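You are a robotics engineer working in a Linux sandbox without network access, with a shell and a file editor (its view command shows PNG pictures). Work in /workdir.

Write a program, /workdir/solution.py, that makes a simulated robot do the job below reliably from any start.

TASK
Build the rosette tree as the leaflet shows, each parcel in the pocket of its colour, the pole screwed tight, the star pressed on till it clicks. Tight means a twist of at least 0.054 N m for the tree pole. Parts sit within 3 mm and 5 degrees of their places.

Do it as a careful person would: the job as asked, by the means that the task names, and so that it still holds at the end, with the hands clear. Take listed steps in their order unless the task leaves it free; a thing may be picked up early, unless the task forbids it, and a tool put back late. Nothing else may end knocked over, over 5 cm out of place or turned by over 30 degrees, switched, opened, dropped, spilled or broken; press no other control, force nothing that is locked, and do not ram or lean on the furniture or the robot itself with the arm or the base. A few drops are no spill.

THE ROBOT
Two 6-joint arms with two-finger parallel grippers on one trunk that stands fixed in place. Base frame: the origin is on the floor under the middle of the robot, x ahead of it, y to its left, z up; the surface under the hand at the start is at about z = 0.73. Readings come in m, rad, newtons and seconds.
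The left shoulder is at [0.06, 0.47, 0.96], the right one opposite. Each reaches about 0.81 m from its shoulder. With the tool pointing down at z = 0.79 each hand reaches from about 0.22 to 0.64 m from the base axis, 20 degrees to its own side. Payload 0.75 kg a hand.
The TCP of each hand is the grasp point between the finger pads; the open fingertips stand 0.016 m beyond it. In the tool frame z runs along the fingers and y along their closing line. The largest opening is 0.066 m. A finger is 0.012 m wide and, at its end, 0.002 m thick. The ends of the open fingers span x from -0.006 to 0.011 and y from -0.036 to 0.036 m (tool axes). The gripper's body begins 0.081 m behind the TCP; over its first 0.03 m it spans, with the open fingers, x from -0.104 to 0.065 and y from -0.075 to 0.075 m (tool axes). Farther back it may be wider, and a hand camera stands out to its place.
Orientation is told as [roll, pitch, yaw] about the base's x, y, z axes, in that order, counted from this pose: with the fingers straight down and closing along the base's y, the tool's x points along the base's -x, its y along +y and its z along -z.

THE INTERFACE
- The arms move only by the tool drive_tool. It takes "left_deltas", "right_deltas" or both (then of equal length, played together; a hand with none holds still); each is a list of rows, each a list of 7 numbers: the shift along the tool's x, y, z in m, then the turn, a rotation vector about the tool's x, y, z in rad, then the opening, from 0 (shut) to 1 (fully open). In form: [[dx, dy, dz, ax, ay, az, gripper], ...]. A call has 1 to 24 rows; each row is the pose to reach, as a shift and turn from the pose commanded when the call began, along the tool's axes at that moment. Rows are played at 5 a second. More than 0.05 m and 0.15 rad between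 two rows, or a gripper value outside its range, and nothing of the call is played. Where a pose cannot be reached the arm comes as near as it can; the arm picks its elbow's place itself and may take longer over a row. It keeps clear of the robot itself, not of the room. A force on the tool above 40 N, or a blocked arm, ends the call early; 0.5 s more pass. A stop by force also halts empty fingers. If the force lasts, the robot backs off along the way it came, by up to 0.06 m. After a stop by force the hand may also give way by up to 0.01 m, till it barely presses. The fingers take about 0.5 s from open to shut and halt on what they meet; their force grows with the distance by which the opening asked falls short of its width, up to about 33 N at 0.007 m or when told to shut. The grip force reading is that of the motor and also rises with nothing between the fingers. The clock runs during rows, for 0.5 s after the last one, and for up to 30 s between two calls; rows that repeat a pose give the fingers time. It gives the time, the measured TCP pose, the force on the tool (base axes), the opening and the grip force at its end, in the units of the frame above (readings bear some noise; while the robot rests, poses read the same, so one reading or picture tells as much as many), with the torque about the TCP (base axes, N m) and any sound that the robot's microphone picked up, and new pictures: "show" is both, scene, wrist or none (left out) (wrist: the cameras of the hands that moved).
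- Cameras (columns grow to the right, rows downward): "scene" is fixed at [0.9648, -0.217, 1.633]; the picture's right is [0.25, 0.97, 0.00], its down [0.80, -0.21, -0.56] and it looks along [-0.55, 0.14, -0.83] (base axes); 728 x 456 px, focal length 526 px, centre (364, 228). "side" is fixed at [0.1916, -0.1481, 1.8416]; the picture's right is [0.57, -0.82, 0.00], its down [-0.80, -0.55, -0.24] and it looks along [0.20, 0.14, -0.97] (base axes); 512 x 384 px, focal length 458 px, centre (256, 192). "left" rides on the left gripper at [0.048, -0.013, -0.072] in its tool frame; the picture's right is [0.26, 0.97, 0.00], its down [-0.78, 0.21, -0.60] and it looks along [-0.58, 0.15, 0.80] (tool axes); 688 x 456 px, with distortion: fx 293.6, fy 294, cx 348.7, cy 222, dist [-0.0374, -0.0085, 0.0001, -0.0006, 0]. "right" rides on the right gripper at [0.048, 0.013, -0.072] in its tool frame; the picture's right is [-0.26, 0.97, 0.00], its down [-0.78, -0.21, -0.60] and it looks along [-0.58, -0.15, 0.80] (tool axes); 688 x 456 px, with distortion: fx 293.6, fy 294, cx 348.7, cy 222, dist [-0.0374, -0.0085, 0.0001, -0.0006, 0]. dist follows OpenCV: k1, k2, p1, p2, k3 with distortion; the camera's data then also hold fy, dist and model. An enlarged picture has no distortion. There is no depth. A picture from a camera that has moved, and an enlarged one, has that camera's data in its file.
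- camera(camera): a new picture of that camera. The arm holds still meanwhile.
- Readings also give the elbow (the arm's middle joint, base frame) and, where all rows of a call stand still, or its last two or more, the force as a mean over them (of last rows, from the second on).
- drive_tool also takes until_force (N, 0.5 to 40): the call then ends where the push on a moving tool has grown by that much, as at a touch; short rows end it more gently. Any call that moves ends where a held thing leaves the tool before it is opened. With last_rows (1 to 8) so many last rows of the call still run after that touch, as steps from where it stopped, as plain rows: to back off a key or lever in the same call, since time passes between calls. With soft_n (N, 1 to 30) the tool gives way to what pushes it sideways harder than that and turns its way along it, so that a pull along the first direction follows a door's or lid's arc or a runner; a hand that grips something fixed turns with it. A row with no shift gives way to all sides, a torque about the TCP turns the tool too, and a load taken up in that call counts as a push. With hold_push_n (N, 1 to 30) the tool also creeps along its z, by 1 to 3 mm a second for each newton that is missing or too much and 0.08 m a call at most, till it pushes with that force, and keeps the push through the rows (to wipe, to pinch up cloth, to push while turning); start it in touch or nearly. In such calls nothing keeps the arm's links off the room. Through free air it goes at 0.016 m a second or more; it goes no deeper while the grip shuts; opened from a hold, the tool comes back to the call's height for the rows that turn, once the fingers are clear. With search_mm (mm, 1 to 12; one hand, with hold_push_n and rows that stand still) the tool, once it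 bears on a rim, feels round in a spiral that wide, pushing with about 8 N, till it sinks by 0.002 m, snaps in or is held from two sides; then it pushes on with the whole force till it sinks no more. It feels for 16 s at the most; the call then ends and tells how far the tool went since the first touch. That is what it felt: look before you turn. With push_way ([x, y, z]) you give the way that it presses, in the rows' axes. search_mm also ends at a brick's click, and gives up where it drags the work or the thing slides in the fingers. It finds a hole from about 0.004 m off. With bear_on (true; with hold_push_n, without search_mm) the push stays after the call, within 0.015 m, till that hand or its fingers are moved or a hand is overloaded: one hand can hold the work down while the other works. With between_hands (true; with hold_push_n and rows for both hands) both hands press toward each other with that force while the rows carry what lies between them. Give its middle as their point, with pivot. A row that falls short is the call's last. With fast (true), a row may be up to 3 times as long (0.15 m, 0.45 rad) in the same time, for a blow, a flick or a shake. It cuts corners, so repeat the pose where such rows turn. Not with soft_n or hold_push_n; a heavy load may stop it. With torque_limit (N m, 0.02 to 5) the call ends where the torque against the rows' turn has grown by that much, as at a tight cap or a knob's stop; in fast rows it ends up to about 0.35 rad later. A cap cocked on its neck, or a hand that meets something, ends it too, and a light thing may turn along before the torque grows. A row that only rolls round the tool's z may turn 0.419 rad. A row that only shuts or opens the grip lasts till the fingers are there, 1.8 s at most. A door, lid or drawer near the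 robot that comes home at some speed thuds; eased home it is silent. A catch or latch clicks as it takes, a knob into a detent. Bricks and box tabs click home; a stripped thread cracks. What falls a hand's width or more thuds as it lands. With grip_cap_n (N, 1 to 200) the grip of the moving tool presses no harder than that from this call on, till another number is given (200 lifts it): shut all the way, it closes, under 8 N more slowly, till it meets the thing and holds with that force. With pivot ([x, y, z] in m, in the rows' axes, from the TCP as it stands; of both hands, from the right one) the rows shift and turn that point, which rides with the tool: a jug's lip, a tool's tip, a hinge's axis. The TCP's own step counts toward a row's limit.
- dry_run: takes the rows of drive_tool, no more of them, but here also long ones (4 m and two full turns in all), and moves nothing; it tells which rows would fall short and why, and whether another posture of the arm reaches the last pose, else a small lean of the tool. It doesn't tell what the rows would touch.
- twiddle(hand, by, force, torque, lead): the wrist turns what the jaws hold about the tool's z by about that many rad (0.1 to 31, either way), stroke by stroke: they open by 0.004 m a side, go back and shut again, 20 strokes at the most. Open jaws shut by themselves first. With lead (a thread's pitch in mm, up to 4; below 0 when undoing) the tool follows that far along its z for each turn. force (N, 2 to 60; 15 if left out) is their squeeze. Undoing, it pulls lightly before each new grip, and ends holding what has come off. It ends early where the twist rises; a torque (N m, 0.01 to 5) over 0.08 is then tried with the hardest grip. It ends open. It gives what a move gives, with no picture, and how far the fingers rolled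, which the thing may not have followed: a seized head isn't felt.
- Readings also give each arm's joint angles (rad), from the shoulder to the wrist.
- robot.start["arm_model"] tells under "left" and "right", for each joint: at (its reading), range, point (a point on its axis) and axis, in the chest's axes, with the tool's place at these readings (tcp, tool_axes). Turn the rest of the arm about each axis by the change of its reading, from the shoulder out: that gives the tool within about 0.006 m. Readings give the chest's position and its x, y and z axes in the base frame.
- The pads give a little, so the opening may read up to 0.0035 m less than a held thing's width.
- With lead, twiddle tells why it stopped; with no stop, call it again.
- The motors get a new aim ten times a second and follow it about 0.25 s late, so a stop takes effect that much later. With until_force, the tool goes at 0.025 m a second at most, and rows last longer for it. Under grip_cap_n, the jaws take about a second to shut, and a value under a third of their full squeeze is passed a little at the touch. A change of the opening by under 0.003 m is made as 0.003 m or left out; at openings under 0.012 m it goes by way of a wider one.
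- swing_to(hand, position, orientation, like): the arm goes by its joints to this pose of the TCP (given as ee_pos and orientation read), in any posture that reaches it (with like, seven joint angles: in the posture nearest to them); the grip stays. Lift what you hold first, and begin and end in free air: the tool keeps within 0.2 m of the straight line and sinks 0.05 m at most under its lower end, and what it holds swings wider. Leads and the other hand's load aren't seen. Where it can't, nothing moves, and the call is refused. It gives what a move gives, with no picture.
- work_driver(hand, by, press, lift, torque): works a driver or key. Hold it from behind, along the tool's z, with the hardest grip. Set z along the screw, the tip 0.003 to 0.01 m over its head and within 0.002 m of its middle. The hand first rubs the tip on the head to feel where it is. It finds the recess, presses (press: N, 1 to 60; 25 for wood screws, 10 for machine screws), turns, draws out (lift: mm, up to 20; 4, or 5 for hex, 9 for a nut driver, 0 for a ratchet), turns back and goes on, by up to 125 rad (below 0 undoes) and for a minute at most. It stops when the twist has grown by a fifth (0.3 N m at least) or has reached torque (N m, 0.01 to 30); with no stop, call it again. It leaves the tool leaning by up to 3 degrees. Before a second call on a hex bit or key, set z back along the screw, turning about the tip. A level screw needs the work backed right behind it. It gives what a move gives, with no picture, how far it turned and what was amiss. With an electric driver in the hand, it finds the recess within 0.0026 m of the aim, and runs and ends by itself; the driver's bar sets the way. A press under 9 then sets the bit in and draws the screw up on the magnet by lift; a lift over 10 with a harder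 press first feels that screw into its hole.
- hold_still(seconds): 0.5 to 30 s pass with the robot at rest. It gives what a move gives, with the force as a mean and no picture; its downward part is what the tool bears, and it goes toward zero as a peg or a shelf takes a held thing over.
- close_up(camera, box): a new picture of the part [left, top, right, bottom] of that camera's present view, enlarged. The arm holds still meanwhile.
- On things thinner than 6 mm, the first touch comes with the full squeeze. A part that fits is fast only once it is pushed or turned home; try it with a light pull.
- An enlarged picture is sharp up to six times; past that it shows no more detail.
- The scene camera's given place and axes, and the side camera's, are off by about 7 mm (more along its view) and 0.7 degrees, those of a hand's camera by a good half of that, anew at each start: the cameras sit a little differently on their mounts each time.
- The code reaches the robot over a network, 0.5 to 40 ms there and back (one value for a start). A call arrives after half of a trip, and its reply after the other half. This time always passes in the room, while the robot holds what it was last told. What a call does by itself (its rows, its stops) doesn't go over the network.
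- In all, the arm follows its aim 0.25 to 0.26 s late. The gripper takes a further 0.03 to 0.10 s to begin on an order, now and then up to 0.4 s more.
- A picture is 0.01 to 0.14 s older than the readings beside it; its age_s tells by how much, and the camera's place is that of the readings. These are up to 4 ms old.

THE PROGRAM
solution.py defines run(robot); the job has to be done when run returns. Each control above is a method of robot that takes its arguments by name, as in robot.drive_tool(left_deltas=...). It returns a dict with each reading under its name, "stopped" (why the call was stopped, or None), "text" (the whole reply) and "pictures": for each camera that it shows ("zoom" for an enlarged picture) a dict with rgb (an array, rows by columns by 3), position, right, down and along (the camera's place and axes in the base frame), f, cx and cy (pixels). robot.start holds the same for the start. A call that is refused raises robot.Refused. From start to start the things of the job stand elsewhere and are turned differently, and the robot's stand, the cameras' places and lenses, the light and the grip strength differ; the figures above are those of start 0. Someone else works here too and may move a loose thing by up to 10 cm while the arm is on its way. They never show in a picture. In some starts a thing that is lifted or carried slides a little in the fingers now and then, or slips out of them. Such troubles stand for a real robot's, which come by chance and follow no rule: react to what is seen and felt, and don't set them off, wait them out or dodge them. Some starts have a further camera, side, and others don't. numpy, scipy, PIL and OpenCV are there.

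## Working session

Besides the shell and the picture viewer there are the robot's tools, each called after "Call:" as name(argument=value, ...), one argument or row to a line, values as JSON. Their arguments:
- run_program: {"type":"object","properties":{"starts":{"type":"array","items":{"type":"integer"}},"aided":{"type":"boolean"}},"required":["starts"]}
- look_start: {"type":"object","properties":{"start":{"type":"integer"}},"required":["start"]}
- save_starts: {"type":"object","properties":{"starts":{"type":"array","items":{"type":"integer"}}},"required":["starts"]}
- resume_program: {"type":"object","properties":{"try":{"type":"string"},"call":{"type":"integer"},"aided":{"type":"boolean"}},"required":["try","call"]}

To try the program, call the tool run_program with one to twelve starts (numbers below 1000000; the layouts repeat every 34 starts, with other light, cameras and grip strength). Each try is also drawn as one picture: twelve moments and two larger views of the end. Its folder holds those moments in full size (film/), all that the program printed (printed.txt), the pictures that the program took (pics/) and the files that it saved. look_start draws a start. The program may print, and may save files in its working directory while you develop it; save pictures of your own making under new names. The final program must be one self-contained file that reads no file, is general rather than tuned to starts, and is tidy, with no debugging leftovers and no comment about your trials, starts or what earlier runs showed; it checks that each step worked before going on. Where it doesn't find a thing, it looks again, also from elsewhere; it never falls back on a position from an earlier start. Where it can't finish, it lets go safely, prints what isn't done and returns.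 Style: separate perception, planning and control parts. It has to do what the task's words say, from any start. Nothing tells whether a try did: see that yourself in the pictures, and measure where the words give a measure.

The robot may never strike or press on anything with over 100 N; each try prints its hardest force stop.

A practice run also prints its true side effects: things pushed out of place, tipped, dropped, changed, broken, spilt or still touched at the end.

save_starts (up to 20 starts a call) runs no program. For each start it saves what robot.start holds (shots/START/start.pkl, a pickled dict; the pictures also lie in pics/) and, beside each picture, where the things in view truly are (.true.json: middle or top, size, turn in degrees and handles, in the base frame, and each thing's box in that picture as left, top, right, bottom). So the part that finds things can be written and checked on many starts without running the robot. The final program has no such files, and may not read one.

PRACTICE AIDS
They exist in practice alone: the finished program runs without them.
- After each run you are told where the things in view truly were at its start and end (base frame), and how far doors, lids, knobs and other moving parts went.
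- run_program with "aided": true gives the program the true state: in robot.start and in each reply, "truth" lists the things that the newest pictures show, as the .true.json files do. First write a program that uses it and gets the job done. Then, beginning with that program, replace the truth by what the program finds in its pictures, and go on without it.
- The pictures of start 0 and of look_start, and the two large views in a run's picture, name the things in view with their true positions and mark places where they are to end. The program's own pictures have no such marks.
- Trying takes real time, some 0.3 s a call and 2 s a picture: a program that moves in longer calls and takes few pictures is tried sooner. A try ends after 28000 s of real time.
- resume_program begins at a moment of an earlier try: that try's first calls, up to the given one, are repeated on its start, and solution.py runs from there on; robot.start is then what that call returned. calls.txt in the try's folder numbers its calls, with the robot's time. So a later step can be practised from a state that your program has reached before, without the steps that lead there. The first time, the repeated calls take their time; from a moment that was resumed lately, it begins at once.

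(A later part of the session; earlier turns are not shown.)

```bash
cd /workdir && cat src/00_header.py src/10_geometry.py src/15_shapes.py src/20_control.py
```

```text
"""Builds the rosette tree: parcels, pole, trunk, rosettes with beads between them, and the star."""

import collections
import contextlib
import functools
import itertools
import math

import cv2
import numpy as np
from scipy.sparse.csgraph import dijkstra
from scipy.spatial.transform import Rotation

FULL_OPENING, HARDEST_GRIP = 0.066, 200
TABLE, MAT = 0.730, 0.739


SAFE_TWIST = 1.5 * 0.054
# =============================================================================================
# Geometry and kinematics
# =============================================================================================

UP = np.array([0.0, 0.0, 1.0])
TOOL_DOWN = np.diag([-1.0, 1.0, -1.0])


def unit(v):
    return v / np.linalg.norm(v, axis=-1, keepdims=True)


def wrap(angle, period=2 * np.pi):
    return (angle + period / 2) % period - period / 2


def rot_z(a):
    c, s = math.cos(a), math.sin(a)
    return np.array([[c, -s, 0.0], [s, c, 0.0], [0.0, 0.0, 1.0]])


def rot_y(a):
    c, s = math.cos(a), math.sin(a)
    return np.array([[c, 0.0, s], [0.0, 1.0, 0.0], [-s, 0.0, c]])


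def rot_exp(vector):
    return cv2.Rodrigues(np.asarray(vector, float))[0]


def rot_log(matrix):
    return Rotation.from_matrix(matrix).as_rotvec()


def rot_between(a, b):
    """The smallest rotation that takes the unit vector a to b."""
    axis = np.cross(a, b)
    sine = np.linalg.norm(axis)
    return np.eye(3) if sine < 1e-9 else rot_exp(axis / sine * math.atan2(sine, a @ b))


def angle_between(a, b):
    return math.atan2(np.linalg.norm(np.cross(a, b)), a @ b)


def level(heading):
    return np.array([math.cos(heading), math.sin(heading), 0.0])


def tool_axes(heading, lean):
    """Tool axes with a level closing line, the fingers leaning from straight down to `heading`."""
    return rot_z(heading) @ rot_y(-lean) @ TOOL_DOWN


class Pose:
    """A rigid transform with the rotation R and the position p."""

    def __init__(self, R=None, p=(0.0, 0.0, 0.0)):
        self.R = np.eye(3) if R is None else R
        self.p = np.array(p, float)

    def __matmul__(self, other):
        return Pose(self.R @ other.R, self.R @ other.p + self.p)

    def inverse(self):
        return Pose(self.R.T, -self.R.T @ self.p)

    def apply(self, points):
        return np.asarray(points) @ self.R.T + self.p

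    def shifted(self, shift):
        return Pose(self.R, self.p + shift)

    def turned(self, rotation, centre):
        return Pose(rotation @ self.R, rotation @ (self.p - centre) + centre)

    def gap(self, other):
        """Distance and angle to another pose."""
        cosine = (np.sum(self.R * other.R) - 1) / 2
        return np.linalg.norm(self.p - other.p), math.acos(min(1.0, max(-1.0, cosine)))

    def towards(self, other, part):
        turn = rot_exp(part * rot_log(self.R.T @ other.R))
        return Pose(self.R @ turn, self.p + part * (other.p - self.p))


class Linkage:
    """One arm's kinematics. Joints: waist, shoulder, elbow, forearm roll, wrist pitch, roll."""

    JOINTS = [0, 1, 3, 4, 5, 6]

    def __init__(self, model, chest):
        points = np.array(model["point"])[self.JOINTS]
        axes = np.array(model["axis"])[self.JOINTS]
        forearm, hand = points[4] - points[2], np.array(model["tcp"]) - points[4]
        self.signs = np.sign([axes[0, 2], 1, 1, axes[3] @ forearm, 1, axes[5] @ hand])
        at = self.from_readings(model["at"])
        self.shoulder = points[1] + np.round(chest, 2)
        self.upper = (rot_z(at[0]) @ rot_y(at[1])).T @ (points[2] - points[1]) * [1, 0, 1]
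        self.forearm, self.hand = np.linalg.norm(forearm), np.linalg.norm(hand)
        self.limits = np.sort(np.array(model["range"])[self.JOINTS] * self.signs[:, None])

    def from_readings(self, angles):
        return np.array(angles)[self.JOINTS] * self.signs

    def to_readings(self, q):
        return np.insert(q * self.signs, 2, 0.0).tolist()

    def within_limits(self, q):
        return bool(((q > self.limits[:, 0] + 0.1) & (q < self.limits[:, 1] - 0.1)).all())

    def chain(self, q):
        """Elbow, wrist, tool pose and the joints' axes."""
        waist = rot_z(q[0])
        fore = waist @ rot_y(q[1] + q[2])
        rolled = fore @ rot_z(q[3])
        R = rolled @ rot_y(q[4]) @ rot_z(q[5])
        elbow = self.shoulder + waist @ rot_y(q[1]) @ self.upper
        wrist = elbow + self.forearm * fore[:, 2]
        axes = np.array([UP, waist[:, 1], waist[:, 1], fore[:, 2], rolled[:, 1], R[:, 2]])
        return elbow, wrist, Pose(R, wrist + self.hand * R[:, 2]), axes

    def forward(self, q):
        return self.chain(q)[2]

    def jacobian(self, q):
        elbow, wrist, tool, axes = self.chain(q)
        origins = np.array([self.shoulder, self.shoulder, elbow, wrist, wrist, wrist])
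        return np.vstack([np.cross(axes, tool.p - origins).T, axes.T])

    def inverse(self, pose, near=None):
        """Joint angles for a pose, with the wrist posture nearest to `near`; None if too far."""
        x, y, z = pose.p - self.hand * pose.R[:, 2] - self.shoulder
        upper, crook = math.hypot(self.upper[0], self.upper[2]), math.atan2(*self.upper[::2])
        cosine = (x * x + y * y + z * z - upper ** 2 - self.forearm ** 2) / (2 * upper * self.forearm)
        if abs(cosine) >= 1:
            return None
        bend = math.acos(cosine)
        rise = math.atan2(self.forearm * math.sin(bend), upper + self.forearm * cosine)
        arm = [math.atan2(y, x), math.atan2(math.hypot(x, y), z) - rise - crook, bend + crook]
        rest = (rot_z(arm[0]) @ rot_y(arm[1] + arm[2])).T @ pose.R
        roll, pitch = math.atan2(rest[1, 2], rest[0, 2]), math.acos(min(1.0, max(-1.0, rest[2, 2])))
        if abs(wrap(roll - (0.0 if near is None else near[3]))) > np.pi / 2:
            roll, pitch = wrap(roll + np.pi), -pitch
        last = (rot_z(roll) @ rot_y(pitch)).T @ rest
        return np.array(arm + [roll, pitch, math.atan2(last[1, 0], last[0, 0])])
# =============================================================================================
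# The shapes of the parts and of the hand
# =============================================================================================

class Solid:
    """A surface of quadrilaterals that knows which of its edges a camera sees.

    Each loft is a stack of closed rings, listed so that the outside is on the right when one
    walks along the rings' own way (counter-clockwise) with the next ring overhead. It comes with
    one material per band; bands whose material is None only hide other things.
    """

    def __init__(self, *lofts):
        quads, materials, edges, sides = [], [], [], []
        for rings, bands in lofts:
            count, first = rings.shape[1], len(quads)
            for k, j in itertools.product(range(len(bands)), range(count)):
                here, after = first + k * count + j, (j + 1) % count
                quads.append([rings[k, j], rings[k, after], rings[k + 1, after], rings[k + 1, j]])
                materials.append(bands[k])
                edges.append([rings[k, after], rings[k + 1, after]])
                sides.append([here, here - j + after])
                if k:
                    edges.append([rings[k, j], rings[k, after]])
                    sides.append([here, here - count])
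        self.quads, self.materials = np.array(quads), np.array(materials, object)
        normals = np.cross(self.quads[:, 2] - self.quads[:, 0], self.quads[:, 3] - self.quads[:, 1])
        self.areas, self.normals = np.linalg.norm(normals, axis=1) / 2, unit(normals)
        drawn = np.array([m is not None for m in materials])[np.array(sides)].all(1)
        self.edges, self.sides = np.array(edges)[drawn], np.array(sides)[drawn]
        self.sharp = (self.normals[self.sides[:, 0]] * self.normals[self.sides[:, 1]]).sum(1) < 0.8

    def cloud(self, spacing):
        """Points all over the surface, about `spacing` apart."""
        points = []
        for a, b, c, d in self.quads:
            u, v = (np.linspace(0, 1, int(np.linalg.norm(spans, axis=1).max() / spacing) + 2)[:, None]
                    for spans in ([b - a, c - d], [d - a, c - b]))
            points.append(((a + u * (b - a)) * (1 - v[:, None]) + (d + u * (c - d)) * v[:, None]).reshape(-1, 3))
        points = np.concatenate(points)
        return points[np.unique(np.round(points / spacing / 0.7), axis=0, return_index=True)[1]]

    def facing(self, eye):
        return ((eye - self.quads[:, 0]) * self.normals).sum(1) > 0

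    def hides(self, points, eye):
        """Which points lie behind this solid, seen from `eye`."""
        front = self.facing(eye)
        quads, normals, rays = self.quads[front] - eye, self.normals[front], points - eye
        walls = np.cross(np.roll(quads, -1, axis=1), quads)
        within = (rays @ walls.reshape(-1, 3).T).reshape(len(points), len(quads), 4).min(2) >= -1e-14
        return (within & (rays @ normals.T < (quads[:, 0] * normals).sum(1) - 1.5e-4)).any(1)

    def outline(self, eye, spacing):
        """Points and directions along the creases and contours that are seen from `eye`."""
        front = self.facing(eye)[self.sides].sum(1)
        edges = self.edges[(front == 1) | (self.sharp & (front == 2))]
        spans = edges[:, 1] - edges[:, 0]
        ends = np.cumsum(np.linalg.norm(spans, axis=1))
        places = np.arange(spacing / 2, ends[-1], spacing)
        which = np.searchsorted(ends, places)
        along = unit(spans[which])
        points = edges[which, 1] - along * (ends[which] - places)[:, None]
        seen = ~self.hides(points, eye)
        return points[seen], along[seen]


def ring(xy, z):
    return np.c_[xy, np.full(len(xy), z)]


def lathe(profile, bands, count=24):
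    """A loft round the z axis through (radius, height) points in millimetres, from the foot up."""
    angles = np.arange(count) * 2 * np.pi / count
    circle = np.c_[np.cos(angles), np.sin(angles)] * 2 / (1 + math.cos(np.pi / count))
    return np.array([ring(r * circle, z) for r, z in profile]) / 1000, bands


def prism(polygon, profile, bands, centre=(0, 0)):
    """A loft of a polygon through (scale, height) points, in millimetres."""
    return np.array([ring(scale * np.array(polygon) + centre, z) for scale, z in profile]) / 1000, bands


SQUARE = [(0.5, -0.5), (0.5, 0.5), (-0.5, 0.5), (-0.5, -0.5)]
BORE = [(6.5, 0), (5.55, -0.95)]
POCKETS = [(colour, np.array([0.036 * x, 0.036 * y, -0.008]))
           for colour, x, y in [("blue", 1, 1), ("blue", -1, -1), ("red", 1, -1), ("red", -1, 1)]]
BASE_HEIGHT, POCKET_DEPTH, POLE_LENGTH, STUD_LENGTH = 0.022, 0.008, 0.230, 0.0065

# Each part's frame lies in the middle of its top; the star's at the mouth of its socket.
BEAD = Solid(lathe([(5.55, -9.05), (6.5, -10), (8.8, -10), (10.1, -8.5), (10.8, -6.7), (11, -5), (10.8, -3.3),
                    (10.1, -1.5), (8.8, 0)] + BORE + [(5.55, -9.05)], ["bore"] + ["red"] * 8 + ["bore"] * 2))
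TRUNK = Solid(lathe([(0, -50), (13, -50), (13, -0.2), (12.8, 0)] + BORE + [(5.55, -49)], ["brown"] * 4 + ["bore"] * 2))
CUP = Solid(lathe([(0, -32), (14, -32), (14, 0), (6.3, 0), (6.3, -20)], ["wood"] * 3 + ["bore"]))
POLE = Solid(lathe([(0, -236.5), (3, -236.5), (3, -230), (5, -230), (5, -1.8), (3.2, 0), (0, 0)],
                   ["steel"] * 2 + ["wood"] * 4))
POLE_TOP = Solid(lathe([(5, -14), (5, -1.8), (3.2, 0), (0, 0)], ["wood"] * 3))
POLE_FOOT = Solid(lathe([(0, -6.5), (3, -6.5), (3, 0), (5, 0), (5, 60)], ["steel"] * 2 + ["wood"] * 2))
POLE_HEEL = Solid(lathe([(0, 0), (5, 0), (5, 5)], ["wood"] * 2))
PARCEL = Solid(prism(SQUARE, [(0, -24), (26, -24), (26, 0), (0, 0)], ["paper"] * 3))
POST = Solid(lathe([(0, -9), (4, -9), (4, 0), (0, 0)], ["wood"] * 3))
LEAFLET = Solid(prism([(0, -215), (4, -215), (4, 215), (0, 215)], [(1, 0), (1, 330), (0.9, 331)], ["paper"] * 2))


def base_solid(size=120, pocket=27, hole=3.5):
    lofts = [prism(SQUARE, [(size, -8), (size, 0), (size - 1, 0)], ["brown"] * 2),
             lathe([(8, 0), (hole, 0), (hole, -8)], ["brown", "bore"])]
    for colour, floor in POCKETS:
        rings, bands = prism(SQUARE, [(size / 2, 0), (pocket, 0), (pocket, -8), (0, -8)],
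                             ["brown", "brown", colour], 1000 * floor[:2])
        rings[0, :, :2] += np.sign(floor[:2]) * size / 4000 - floor[:2]
        lofts.append((rings, bands))
    return Solid(*lofts)


BASE = base_solid()


def rosette_solid(radius, foot, squash=1.0):
    """Only the hub is measured; a grip squashes it along y."""
    rings, bands = lathe([(0, -15), (radius, -foot), (radius, 9 - foot), (11, -11), (11, 0)] + BORE + [(5.55, -14)],
                         [None, None, None, "wood", "wood", "bore", "bore"])
    rings[3:, :, 1] *= squash
    return Solid((rings, bands))


def star_solid():
    angles = np.pi / 2 + np.arange(10) * np.pi / 5
    points = np.c_[np.cos(angles), np.sin(angles)] * np.tile([25, 12.3], 5)[:, None]
    rings, bands = prism(points, [(0, -4), (1, -4), (1, 4), (0, 4)], ["glitter"] * 3, (0, 27))
    socket = lathe([(5.3, 10), (5.3, 1), (6.3, 0), (9.7, 0), (9.7, 16), (0, 16)], ["bore"] * 2 + ["gold"] * 3)
    return Solid((rings[..., [2, 0, 1]], bands), socket)


STAR = star_solid()


@functools.lru_cache(64)
def fingers(width):
    """Both fingers at an opening, in the tool's frame."""
    sections = [(-72, -20, 20, 7.5, 29), (-52, -29, 28, 6.8, 28), (-34, -22.5, 17, 5.0, 25), (16.3, -1.6, 8.3, 0, 1.6)]
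    rings = np.array([ring([(x1, y0), (x1, y1), (x0, y1), (x0, y0)], z) for z, x0, x1, y0, y1 in sections])
    rings = np.r_[rings, rings[-1:] * 0 + rings[-1].mean(0)] / 1000 + [0, width / 2, 0]
    return Solid(*[(side + [0, 0.001, 0], [None] * 4) for side in (rings, rings[:, ::-1] * [1, -1, 1])])


def slab(outline, y0, y1):
    """A part of the hand: an outline in the tool's x and z, drawn out along y."""
    rings, bands = prism(outline, [(0, y0), (1, y0), (1, y1), (0, y1)], [None] * 3, np.zeros(2))
    rings[[0, -1], :, :2] = rings[1, :, :2].mean(0)
    return rings[..., [0, 2, 1]], bands


def hand_body(side):
    """The fingers' rail, the motor and wrist, the hand's camera, and the bracket opposite."""
    camera = 13 if side == "right" else -13
    return Solid(slab([(-35, -72), (30, -72), (30, -102), (-35, -102)], -75, 75),
                 slab([(-35, -102), (35, -102), (35, -225), (-35, -225)], -40, 40),
                 slab([(43, -71), (65, -71), (65, -93), (30, -105), (30, -90)], camera - 14, camera + 14),
                 slab([(-35, -95), (-95, -88), (-104, -93), (-113, -115), (-80, -135), (-35, -125)], -35, 35))
# =============================================================================================
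# Control
# =============================================================================================

class Trouble(Exception):
    """A step did not go as planned."""


class Missing(Trouble):
    """A part is not where it was believed to be."""


class Resisted(Trouble):
    """A turn has met the torque at which it was to end."""


class Arm:
    """Moves one arm to true poses, making up for its encoder offsets, sag and friction.

    `motor` holds the joint angles as the motors read them, `q` the true ones. `part` is what the
    hand holds and `hold` that part's pose in the tool's frame.
    """

    ROW_SHIFT, ROW_TURN, ROW_JOINT = 0.04, 0.13, 0.2
    AT_REST = np.array([3, 3, 3, 8, 8, 8]) * 1e-4
    STIFFNESS = np.array([58, 300, 380, 60, 60, 20])

    def __init__(self, robot, side):
        self.robot, self.side = robot, side
        self.links = Linkage(robot.start["arm_model"][side], robot.start["chest position"])
        self.offsets, self.lens_error = np.zeros(6), Pose()
        self.learned_lag = {1: np.zeros(6), -1: np.zeros(6)}
        self.opening, self.sounds = FULL_OPENING, []
        self.part = self.hold = None
        self.note(robot.start)
        self.aim, self.aim_joints = self.links.forward(self.motor), self.motor.copy()
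        self.lens = View(robot.start["pictures"][side], side)
        self.mount = self.aim.inverse() @ self.lens.read
        self.body = hand_body(side).cloud(0.012)

    # ----- readings

    def note(self, reply):
        """Takes over the readings of a reply; the fine TCP reading refines the coarse joints."""
        def read(name):
            return reply[f"{self.side}_{name}"]
        coarse = self.links.from_readings(read("joint angles"))
        model = self.links.forward(coarse)
        axes = Rotation.from_euler("xyz", read("orientation")).as_matrix() @ TOOL_DOWN
        miss = np.r_[read("ee_pos") - model.p, rot_log(axes @ model.R.T)]
        weights = 1 / np.array([1e-4] * 3 + [1.2e-3] * 3)
        J = self.links.jacobian(coarse) * weights[:, None]
        self.motor = coarse + np.linalg.solve(J.T @ J + np.eye(6) / 7e-4 ** 2, J.T @ (miss * weights))
        self.width, self.force = read("grip_width"), np.array(read("force"))
        self.sounds += [line for line in reply["text"].splitlines() if line.startswith("heard")]
        self.reply, self.rested = reply, False

    @property
    def q(self):
        return self.motor + self.offsets

    @property
    def pose(self):
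        return self.links.forward(self.q)

    def lag(self, q, way):
        """How far each joint stands from its command while it turns in the direction `way`."""
        _, _, tool, axes = self.links.chain(q)
        upper, fore = math.sin(q[1] + 0.2), math.sin(q[1] + q[2])
        _, hand, _, roll, pitch, _ = axes @ np.cross(UP, tool.R[:, 2])
        rising = np.array([-3.2, -3.3 + 8 * upper + 1.1 * fore + 3.5 * hand, -4.5 + 4.2 * fore + 1.7 * hand,
                           -3.5 + 4.9 * roll - 1.1 * abs(roll), -4.5 + 4.9 * pitch - 1.1 * abs(pitch), -4.5])
        falling = np.array([2.4, 5.6 + 28.8 * upper + 21.5 * fore + 4.9 * hand, 14 * fore - 1.9 * hand,
                            4.5 + 4.9 * roll + 1.1 * abs(roll), 2.8 + 4.9 * pitch + 1.1 * abs(pitch), 3.0])
        return ((rising / 1000 + self.learned_lag[1]) * (1 + way)
                + (falling / 1000 + self.learned_lag[-1]) * (1 - way)) / 2

    # ----- moves

    def play(self, commands, **options):
        """Plays motor commands, one a row, in as few calls as the row limits allow."""
        rows, last = [], self.aim
        for command in commands:
            pose = self.links.forward(command)
            shift, turn = last.gap(pose)
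            parts = int(max(shift / 0.049, turn / 0.147)) + 1
            rows += [last.towards(pose, k / parts) for k in range(1, parts)] + [pose]
            last = pose
        for first in range(0, len(rows), 24):
            batch, back = rows[first:first + 24], self.aim.inverse()
            deltas = [[*step.p, *rot_log(step.R), self.opening / FULL_OPENING] for step in (back @ row for row in batch)]
            self.note(self.robot.drive_tool(**{f"{self.side}_deltas": np.array(deltas).tolist()}, **options))
            self.aim = batch[-1]
            if self.interrupted():
                gaps = [np.abs(command - self.aim_joints).max() for command in commands]
                return self.play(commands[np.argmin(gaps):], **options)
        self.aim_joints = np.array(commands[-1])

    def aim_at(self, q):
        """Goes by the joints to true angles, after which the command is known exactly; False if refused."""
        command = q - self.offsets - self.lag(q, np.clip((q - self.q) / 0.01, -1, 1))
        pose = self.links.forward(command)
        angles = Rotation.from_matrix(pose.R @ TOOL_DOWN).as_euler("xyz")
        try:
            self.note(self.robot.swing_to(hand=self.side, position=pose.p.tolist(), orientation=angles.tolist(),
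                                          like=self.links.to_readings(command)))
        except self.robot.Refused:
            return False
        self.aim, self.aim_joints = pose, command
        return True

    def interrupted(self):
        """Whether the last move ended early on a false alarm; a real cause is raised."""
        stop = self.reply["stopped"] or "out of reach" * ("out of reach" in self.reply["text"])
        if stop and (not self.aim_at(self.q) or self.reply["stopped"]):
            self.aim, self.aim_joints = self.links.forward(self.motor), self.motor
        if self.part and self.width < 0.004:
            part, self.part = self.part, None
            raise Missing(f"the {part.name} is not in the hand")
        if stop and "left the tool" not in stop:
            raise (Resisted if "torque grew" in stop else Trouble)(f"the {self.side} arm did not get there: {stop}")
        return bool(stop)

    def swing(self, q):
        """Goes by the joints to true angles, in shorter legs where the long one is refused."""
        if not self.aim_at(q):
            if np.abs(q - self.q).max() < 0.1:
                raise Trouble(f"the {self.side} arm cannot swing there")
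            self.swing((self.q + q) / 2)
            self.swing(q)
        elif self.interrupted():
            self.swing(q)

    def follow(self, path, pace=1.0, rest=1, **options):
        """Goes through true joint waypoints, leading each joint by its friction."""
        points = [self.q]
        for target in path:
            start = points[-1]
            probes = [self.links.forward(start + (target - start) * k / 4) for k in range(5)]
            shift, turn = 4 * np.max([a.gap(b) for a, b in zip(probes, probes[1:])], axis=0)
            size = max(shift / self.ROW_SHIFT, turn / self.ROW_TURN, np.abs(target - start).max() / self.ROW_JOINT)
            count = int(size / pace) + 1
            points += [start + (target - start) * k / count for k in range(1, count + 1)]
        commands = [q - self.offsets - self.lag(q, np.clip((q - before) / self.AT_REST / 2, -1, 1))
                    for before, q in zip(points, points[1:])]
        self.play(commands + commands[-1:] * rest, **options)

    def through(self, poses, **options):
        path = [self.q]
        for pose in poses:
            path.append(self.links.inverse(pose, path[-1]))
            if path[-1] is None:
                raise Trouble(f"a pose is out of the {self.side} arm's reach")
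        self.follow(path[1:], **options)

    def line(self, goal, **options):
        """Goes straight to a pose."""
        start = self.pose
        shift, turn = start.gap(goal)
        count = int(max(shift / 0.02, turn / 0.1)) + 1
        self.through([start.towards(goal, k / count) for k in range(1, count + 1)], **options)

    def nudge(self, goal, point=np.zeros(3), free=True):
        """One short step to a pose near by; gives by how much a point of the tool's frame misses.

        In free air it also learns the joints' lag.
        """
        now, scale = self.pose, np.array([1, 1, 1, 0.06, 0.06, 0.06])
        miss = np.r_[goal.apply(point) - now.apply(point), rot_log(goal.R @ now.R.T)]
        J = self.links.jacobian(self.q)
        J[:3] += np.cross(J[3:].T, now.R @ point).T
        J *= scale[:, None]
        step = np.linalg.solve(J.T @ J + 0.012 ** 2 * np.eye(6), J.T @ (miss * scale))
        way = np.sign(step) * (np.abs(step) > self.AT_REST)
        target = self.motor + step * np.abs(way)
        self.play([target - self.lag(self.q, way)] * 2)
        for sense, learned in self.learned_lag.items():
            learned[:3] += (0.5 * free * np.clip(self.motor - target, -0.008, 0.008) * (way == sense))[:3]
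        return self.pose.apply(point) - goal.apply(point)

    def home_in(self, goal, point=np.zeros(3), lead=0.003 * UP, tolerance=0.0006):
        """Comes to a pose in shrinking steps from one side, until it is there within the tolerance."""
        for share in (1, 0.4, 0, 0, 0, 0, 0):
            miss = self.nudge(goal.shifted(share * lead), point)
            if not share and np.linalg.norm(miss * [1, 1, 0.6]) < tolerance:
                break

    def press(self, rest, force):
        """Bears down with a force from the motor angles at which it rests on something."""
        J = self.links.jacobian(self.q)
        way = -np.sign(J[2]) * (np.abs(J[2]) > 0.02)
        self.play([rest - self.lag(self.q, way) - force * J[2] / self.STIFFNESS] * 2)

    def relax(self):
        """Takes the strain out of the joints, so that they do not creep."""
        self.play([self.motor - self.lag(self.q, 0)])
        self.rested = True

    def grip(self, opening, rows=3, **options):
        """Sets the fingers' opening, in metres, and waits for them."""
        self.opening = opening
        self.play([self.aim_joints] * rows, **options)

    # ----- the hand's camera

    def true_camera(self, view):
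        """Where the camera truly was when it took a picture."""
        mount = self.links.forward(view.motor).inverse() @ view.read
        return self.links.forward(view.motor + self.offsets) @ self.lens_error @ mount

    def camera_at(self, tool):
        """The hand's camera as it stands, or would stand, with the tool at a pose."""
        self.lens.pose = tool @ self.lens_error @ self.mount
        return self.lens

    def look(self, point=None, radius=None):
        """Takes a picture at rest, enlarged to a radius round a point if those are given."""
        if not self.rested:
            self.relax()
        if point is None:
            reply = self.robot.camera(camera=self.side)
        else:
            lens = self.camera_at(self.pose)
            size = np.array(lens.size)
            zoom = np.clip(size[1] / 2 / lens.K[0, 0] * np.linalg.norm(point - lens.pose.p) / radius, 1, 6)
            corner = np.clip(lens.project(point) - size / zoom / 2, 0, size - size / zoom)
            reply = self.robot.close_up(camera=self.side, box=np.r_[corner, corner + size / zoom].astype(int).tolist())
        view = View(reply["pictures"][self.side if point is None else "zoom"], self.side)
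        view.motor, view.tool, view.width = self.motor, self.pose, self.width
        view.pose = self.true_camera(view)
        view.screens = [(fingers(self.width), view.tool)]
        return view
```

```bash
cd /workdir && cat src/30_views.py src/35_fit.py src/40_map.py
```

```text
# =============================================================================================
# Perception: pictures and self-calibration
# =============================================================================================

class View:
    """A picture with its camera; `read` is the camera's pose as told, `pose` the true one."""

    def __init__(self, picture, side):
        self.side = side
        self.rgb = np.ascontiguousarray(picture["rgb"])
        f = picture["f"]
        self.K = np.array([[f, 0, picture["cx"]], [0, picture.get("fy", f), picture["cy"]], [0, 0, 1.0]])
        self.dist = np.array(picture.get("dist", np.zeros(5)), float)
        axes = np.array([picture["right"], picture["down"], picture["along"]]).T
        self.read = self.pose = Pose(Rotation.from_matrix(axes).as_matrix(), picture["position"])
        self.size = self.rgb.shape[1::-1]
        self.screens, self.cache = [], {}

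    def blurred(self, sigma):
        level = max(-1, round(2 * math.log2(sigma)))
        if level not in self.cache:
            self.cache[level] = cv2.GaussianBlur(self.rgb.astype(np.float32), (0, 0), 2 ** (level / 2))
        return self.cache[level]

    def project(self, points):
        """Pixels of world points; those behind or far beside the camera land outside."""
        local = (np.asarray(points) - self.pose.p) @ self.pose.R
        xy = local[..., :2] / np.maximum(local[..., 2:], 1e-4)
        r2 = np.minimum((xy ** 2).sum(-1, keepdims=True), 3.0)
        xy = xy * (1 + r2 * (self.dist[0] + r2 * self.dist[1]))
        return xy * [self.K[0, 0], self.K[1, 1]] + self.K[:2, 2]

    def normalised(self, pixels):
        pixels = np.asarray(pixels, float).reshape(-1, 1, 2)
        return cv2.undistortPointsIter(pixels, self.K, self.dist, None, None, (3, 20, 1e-9))[:, 0]

    def rays(self, pixels):
        xy = self.normalised(pixels)
        return unit(np.c_[xy, np.ones(len(xy))]) @ self.pose.R.T

    def onto_level(self, pixels, height):
        rays = self.rays(pixels)
        return self.pose.p + rays * ((height - self.pose.p[2]) / rays[:, 2:])

    def inside(self, pixels, border=0):
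        return ((pixels >= border) & (pixels <= np.array(self.size) - 1 - border)).all(-1)


def find_features(view, sift):
    """SIFT features away from the black fingers: normalised places and descriptors."""
    grey = cv2.cvtColor(view.rgb, cv2.COLOR_RGB2GRAY)
    bright = np.percentile(grey, 80)
    dark = (cv2.GaussianBlur(view.rgb.max(2), (0, 0), 1.5) < 0.33 * bright).astype(np.uint8)
    dark = cv2.dilate(cv2.morphologyEx(dark, cv2.MORPH_OPEN, np.ones((15, 15))), np.ones((17, 17)))
    keys, descriptors = sift.detectAndCompute(cv2.convertScaleAbs(grey, alpha=140 / bright), 1 - dark)
    return view.normalised([k.pt for k in keys]), np.sqrt(descriptors / descriptors.sum(1, keepdims=True))


def match_features(first, second):
    """Index pairs of features that look alike and agree on one relative pose."""
    distance = np.sqrt(np.maximum(2 - 2 * first[1] @ second[1].T, 0))
    best, nearest = distance.argmin(1), np.partition(distance, 1, axis=1)
    mutual = distance.argmin(0)[best] == np.arange(len(best))
    a = np.flatnonzero((nearest[:, 0] < 0.78 * nearest[:, 1]) & mutual)
    if len(a) < 16:
        return []
    _, agree = cv2.findEssentialMat(first[0][a], second[0][best[a]], np.eye(3), cv2.USAC_FAST, 0.99, 0.003, 300)
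    if agree is None or agree.sum() < 12:
        return []
    a = a[agree.ravel() > 0]
    return zip(a, best[a])


def find_tracks(views):
    """Features seen in three views or more, as arrays: view index, track index, normalised place."""
    sift = cv2.SIFT_create(1000, contrastThreshold=0.02, enable_precise_upscale=True)
    features = [find_features(view, sift) for view in views]
    track_of = {}
    for i, j in itertools.combinations(range(len(views)), 2):
        for a, b in match_features(features[i], features[j]):
            one, other = track_of.setdefault((i, a), {i: a}), track_of.setdefault((j, b), {j: b})
            if not one.keys() & other.keys():
                one.update(other)
                track_of.update(dict.fromkeys(other.items(), one))
    tracks = [t for t in {id(t): t for t in track_of.values()}.values() if len(t) >= 3]
    seen = [(i, k, features[i][0][a]) for k, track in enumerate(tracks) for i, a in track.items()]
    return tuple(np.array(column) for column in zip(*seen))


def sum_by(index, values):
    total = np.zeros((index.max() + 1,) + values.shape[1:])
    np.add.at(total, index, values)
    return total


def calibrate(arms, views):
    """Finds each arm's encoder offsets and its camera's mounting error by bundle adjustment.

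    Gives the features' places in the world.
    """
    view_of, track_of, seen = find_tracks(views)
    prior = np.tile([0.03, 0.02, 0.02, 0.06, 0.06, 0.06] + [0.004] * 3 + [0.007] * 2, len(arms))

    def cameras(x):
        for arm, error in zip(arms.values(), x.reshape(len(arms), -1)):
            arm.offsets, arm.lens_error = error[:6].copy(), Pose(rot_exp([*error[9:], 0]), error[6:9])
        poses = [arms[v.side].true_camera(v) for v in views]
        return np.array([c.p for c in poses]), np.array([c.R for c in poses])

    x = np.zeros(len(prior))
    P, R = cameras(x)
    rays = unit(np.einsum("nij,nj->ni", R[view_of], np.c_[seen, np.ones(len(seen))]))
    across = np.eye(3) - rays[:, :, None] * rays[:, None, :]
    points = np.linalg.solve(sum_by(track_of, across + 1e-3 * np.eye(3)),
                             sum_by(track_of, across @ P[view_of][..., None] + 1e-3 * (P[view_of] + 0.4 * rays)[..., None]))[..., 0]
    f = views[0].K[0, 0]
    for step in range(14):
        P, R = cameras(x)
        moves = [cameras(x + 1e-6 * e) for e in np.eye(len(x))]
        by_error = np.stack([np.c_[p - P, rot_log(r @ R.transpose(0, 2, 1))] for p, r in moves], -1) / 1e-6
        offset = points[track_of] - P[view_of]
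        local = np.einsum("nji,nj->ni", R[view_of], offset)
        depth = np.maximum(local[:, 2:], 0.03)
        miss = (local[:, :2] / depth - seen) * f
        slope = np.concatenate([np.tile(np.eye(2), (len(miss), 1, 1)), -(local[:, :2] / depth)[..., None]], 2)
        J_point = f / depth[..., None] * slope @ R[view_of].transpose(0, 2, 1)
        J_error = np.concatenate([-J_point, np.cross(J_point, offset[:, None])], 2) @ by_error[view_of]
        size = np.linalg.norm(miss, axis=1)
        weight = ((local[:, 2] > 0.03) / (1 + (size / max(0.6, 16 * 0.6 ** step)) ** 2) / 0.25)[:, None, None]
        to_error, to_point = (weight * J_error).transpose(0, 2, 1), (weight * J_point).transpose(0, 2, 1)
        inverse = np.linalg.inv(sum_by(track_of, to_point @ J_point) + 100 * np.eye(3))
        coupling, pull = sum_by(track_of, to_error @ J_point), sum_by(track_of, to_point @ miss[..., None])
        reduced = coupling @ inverse
        H = (to_error @ J_error).sum(0) + np.diag(prior ** -2) - (reduced @ coupling.transpose(0, 2, 1)).sum(0)
        g = (to_error @ miss[..., None]).sum(0)[:, 0] + x / prior ** 2 - (reduced @ pull).sum(0)[:, 0]
        change = -np.linalg.solve(H, g)
        points -= (inverse @ (pull + (change @ coupling)[..., None]))[..., 0]
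        x += change
    for view, p, r in zip(views, *cameras(x)):
        view.pose, view.tool = Pose(r, p), arms[view.side].links.forward(view.motor + arms[view.side].offsets)
    return points[sum_by(track_of, 1.0 * (size < 1)) >= 3]
# =============================================================================================
# Perception: fitting a shape's edges to pictures
# =============================================================================================

def sample(image, pixels):
    pixels = pixels.astype(np.float32)
    return cv2.remap(image, pixels[..., 0], pixels[..., 1], cv2.INTER_LINEAR, borderMode=cv2.BORDER_REPLICATE)


def in_sight(view, points, screens, border=4):
    """Which points are in a picture and not behind any of the screens, each a solid with its pose."""
    seen = view.inside(view.project(points), border)
    for screen, place in screens:
        back = place.inverse()
        seen &= ~screen.hides(back.apply(points), back.apply(view.pose.p))
    return seen


class Edges:
    """A solid's outline in one view: pixels, their normals, and how they follow a change of pose."""

    def __init__(self, solid, pose, view, spacing, screens):
        eye = view.pose.p
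        points, along = solid.outline(pose.inverse().apply(eye), spacing)
        points, along = pose.apply(points), along @ pose.R.T
        seen = in_sight(view, points, screens)
        points, along, self.pixels = points[seen], along[seen], view.project(points[seen])
        slope = (view.project(points[:, None] + 1e-5 * np.eye(3)) - self.pixels[:, None]) / 1e-5
        self.by_pose = np.concatenate([slope, np.cross((points - pose.p)[:, :, None], slope, axis=1)], 1)
        tangent = np.einsum("ni,nij->nj", along, slope)
        self.normals = unit(tangent[:, ::-1] * [1, -1] + 1e-9)
        self.scale = view.K[0, 0] / np.linalg.norm(points - eye, axis=1)
        self.weights = np.minimum(np.linalg.norm(tangent, axis=1) / self.scale, 1)
        self.view = view

    def profiles(self, reach, count=15):
        """The strength of the picture's edges at offsets, in pixels, across the outline."""
        step = max(0.5, reach * np.median(self.scale) / count)
        image = self.view.blurred(0.8 * step)
        offsets = np.arange(-count - 1, count + 2) * step
        colours = sample(image, self.pixels[:, None] + offsets[:, None] * self.normals[:, None])
        change = colours[:, 2:] - colours[:, :-2]
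        change = np.linalg.norm(change + 1.5 * (change - change.mean(2, keepdims=True)), axis=2)
        return offsets[1:-1], change, colours.mean(2)[:, 1:-1] + 25

    def find(self, reach):
        """For each point the offset of the likeliest edge, and its weight."""
        offsets, change, brightness = self.profiles(reach)
        strength = change / brightness
        strength = strength / (strength + 0.25)
        peak = (change[:, 1:-1] >= change[:, :-2]) & (change[:, 1:-1] > change[:, 2:])
        score = (strength ** 2 * np.exp(-2 * (offsets / offsets[-1]) ** 2))[:, 1:-1] * peak
        rows, best = np.arange(len(score)), score.argmax(1) + 1
        a, b, c = (change[rows, best + k] for k in (-1, 0, 1))
        fine = np.clip(0.5 * (c - a) / np.maximum(2 * b - a - c, 1e-6), -0.5, 0.5)
        return offsets[best] + fine * (offsets[1] - offsets[0]), strength[rows, best] * peak.any(1)

    def evidence(self, changes, grain):
        """How well the outline lies on edges after each of many small changes of pose."""
        step = max(1.0, grain * np.median(self.scale))
        image = self.view.blurred(0.7 * step)
        pixels = self.pixels + np.einsum("ki,nij->knj", changes, self.by_pose)
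        one, other = (sample(image, pixels + side * step * self.normals) for side in (-1, 1))
        change = one - other
        change = np.linalg.norm(change + 1.5 * (change - change.mean(2, keepdims=True)), axis=2)
        strength = change / ((one + other).mean(2) / 2 + 25)
        return (strength / (strength + 0.5) * self.view.inside(pixels)) @ self.weights


class Fit:
    """A solid's pose as found in some views; `support` is the share of its outline that is there."""

    def __init__(self, solid, views, pose, spread, spacing=0.001, screens=()):
        """`spread` is how far the pose may be from the guess: shifts and turns in base axes."""
        self.solid, self.views, self.spacing = solid, views, spacing
        self.guess = self.pose = pose
        self.prior = np.diag(np.array(spread, float) ** -2) if np.ndim(spread) == 1 else spread
        self.screens = [[*screens, *view.screens] for view in views]
        self.support = self.score = 0.0

    def edges(self):
        found = [Edges(self.solid, self.pose, v, self.spacing, s) for v, s in zip(self.views, self.screens)]
        return [edges for edges in found if len(edges.pixels)]

    def move(self, change):
        self.pose = Pose(rot_exp(change[3:]) @ self.pose.R, self.pose.p + change[:3])

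    def search(self, radius, grain, axes=np.eye(3)[:2]):
        """Tries all shifts within a radius along two axes."""
        steps = np.arange(-int(radius / grain), int(radius / grain) + 1) * grain
        shifts = np.array([s for s in itertools.product(steps, steps) if math.hypot(*s) <= radius]) @ axes
        changes, edges = np.c_[shifts, 0 * shifts], self.edges()
        if edges:
            scores = sum(e.evidence(changes, grain) for e in edges) / sum(e.weights.sum() for e in edges)
            self.move(changes[scores.argmax()])
            self.score, self.guess = scores.max(), self.pose
        return self

    def refine(self, reaches=(0.002, 0.0012, 0.0007, 0.0005)):
        for reach in reaches:
            edges = self.edges()
            if not edges:
                break
            found = [e.find(reach) for e in edges]
            scale = np.concatenate([e.scale for e in edges])
            miss = np.concatenate([offsets for offsets, _ in found]) / scale
            strength = np.concatenate([strength for _, strength in found])
            share = np.concatenate([e.weights for e in edges])
            J = np.concatenate([np.einsum("nij,nj->ni", e.by_pose, e.normals) for e in edges]) / scale[:, None]
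            drift = np.r_[self.pose.p - self.guess.p, rot_log(self.pose.R @ self.guess.R.T)]
            change, noise = np.zeros(6), np.hypot(0.0002, 1 / scale)
            for width in (0.6, 0.4, 0.3, 0.25):
                left = miss - J @ change
                weight = share * strength / noise ** 2 / (1 + (left / np.maximum(width * reach, 0.5 / scale)) ** 2) ** 2
                self.information = J.T @ (weight[:, None] * J) + self.prior
                change = np.linalg.solve(self.information, J.T @ (weight * miss) - self.prior @ drift)
            self.move(change)
            there = (np.abs(miss - J @ change) < noise) & (strength > 0.25)
            self.support, self.length = there @ share / share.sum(), share.sum() * self.spacing
        return self
# =============================================================================================
# Perception: the table seen from above
# =============================================================================================

def colour_cast(views):
    """One camera's colour cast, as logarithms, from the grey mat that fills the table's middle."""
    middle = np.stack(np.meshgrid(np.linspace(0.35, 0.6, 40), np.linspace(-0.25, 0.1, 60), MAT), -1)[:, :, 0]
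    colours = []
    for view in views:
        pixels = view.project(middle)
        colours.append(sample(view.rgb, pixels)[sample(clear_share(view), pixels) > 0.5])
    colours = np.log(np.concatenate(colours) + 6.0)
    return np.median(colours - colours[:, 1:2], 0).astype(np.float32)


def clear_share(view, screens=()):
    """An image that fades from 1 to 0 towards the picture's border and towards what screens it."""
    clear = np.pad(np.ones((view.size[1] - 2, view.size[0] - 2), np.uint8), 1)
    for solid, pose in [*view.screens, *screens]:
        quads = pose.apply(solid.quads)
        ahead = ((quads - view.pose.p) @ view.pose.R[:, 2] > 0.005).all(1)
        for quad in view.project(quads[ahead]):
            cv2.fillConvexPoly(clear, quad.astype(np.int32), 0)
    return np.clip((cv2.distanceTransform(clear, cv2.DIST_L2, 3) - 4) / 40, 0, 1) ** 2


def kernel(radius, inner=-1):
    """Offsets, as complex numbers, and weights that average over a disc or a ring of cells."""
    steps = np.arange(-int(radius), int(radius) + 1)
    offsets = steps[:, None] + 1j * steps
    within = (abs(offsets) <= radius) & (abs(offsets) > inner)
    return offsets, (within / within.sum()).astype(np.float32)


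def mean_within(image, radius, inner=-1):
    return cv2.filter2D(image, -1, kernel(radius, inner)[1])


class TopView:
    """Many pictures merged into one map of the table, a millimetre to the cell.

    Colours are logarithms, counted from those of the mat: `tint` has red over green as its real
    and blue over green as its imaginary part. Things are sharp at the height that it is made for.
    """

    CORNER, SHAPE, COARSE = np.array([0.14, -0.70]), (720, 1280), 8
    TINTS = {"red": 0.8 + 0.08j, "blue": -0.27 + 0.46j, "green": -0.6 - 0.3j, "gold": 0.27 - 0.9j,
             "brown": 0.31 - 0.28j, "wood": 0.15 - 0.21j}

    def __init__(self, layers, height):
        """Each layer is a view with its logarithmic colours and its clear share."""
        rows, columns = (np.arange(0, n, self.COARSE) + (self.COARSE - 1) / 2 for n in self.SHAPE)
        xy = self.place(np.stack(np.meshgrid(rows, columns, indexing="ij"), -1))
        points = np.concatenate([xy, np.full(xy.shape[:2] + (1,), height)], -1)
        colours, total = np.zeros(self.SHAPE + (3,), np.float32), np.full(self.SHAPE, 1e-4, np.float32)
        for view, logarithm, clear in layers:
            rays = points - view.pose.p
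            distance = np.linalg.norm(rays, axis=2)
            pixels = self.fine(view.project(points))
            weight = sample(clear, pixels) * self.fine((rays[..., 2] / distance) ** 6 / distance ** 3)
            colours += sample(logarithm, pixels) * weight[..., None]
            total += weight
        red, green, blue = np.moveaxis(colours / total[..., None], -1, 0)
        self.light, self.tint = (red + green + blue) / 3, red - green + 1j * (blue - green)
        self.seen = total > 0.01

    def fine(self, grid):
        return cv2.resize(grid.astype(np.float32), self.SHAPE[::-1])

    @classmethod
    def place(cls, cell):
        return cls.CORNER + np.asarray(cell) / 1000

    @classmethod
    def cell(cls, place):
        return np.round((np.asarray(place)[..., :2] - cls.CORNER) * 1000).astype(int)

    def share(self, colour):
        """How much of each cell has a colour."""
        relative = self.tint / np.complex64(self.TINTS[colour])
        share = np.clip(relative.real, 0, 1) * np.exp(-(np.angle(relative) / 0.45) ** 2)
        return share * np.clip(-2.5 * self.light - 0.75, 0, 1) if colour == "brown" else share

    def spokes(self, radius, inner):
        """How well the brightness in a ring round each cell runs in straight lines to that cell."""
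        light = cv2.GaussianBlur(self.light, (0, 0), 0.8)
        slope = (cv2.Sobel(light, -1, 0, 1) + 1j * cv2.Sobel(light, -1, 1, 0)) ** 2
        grain = cv2.GaussianBlur(np.dstack([slope.real, slope.imag, abs(slope)]), (0, 0), 1.5)
        offsets, weights = kernel(radius, inner)
        across = -np.exp(2j * np.angle(offsets)) * weights
        return sum(cv2.filter2D(grain[..., k] / (grain[..., 2] + 0.004), -1, part.astype(np.float32))
                   for k, part in enumerate((across.real, across.imag)))
```

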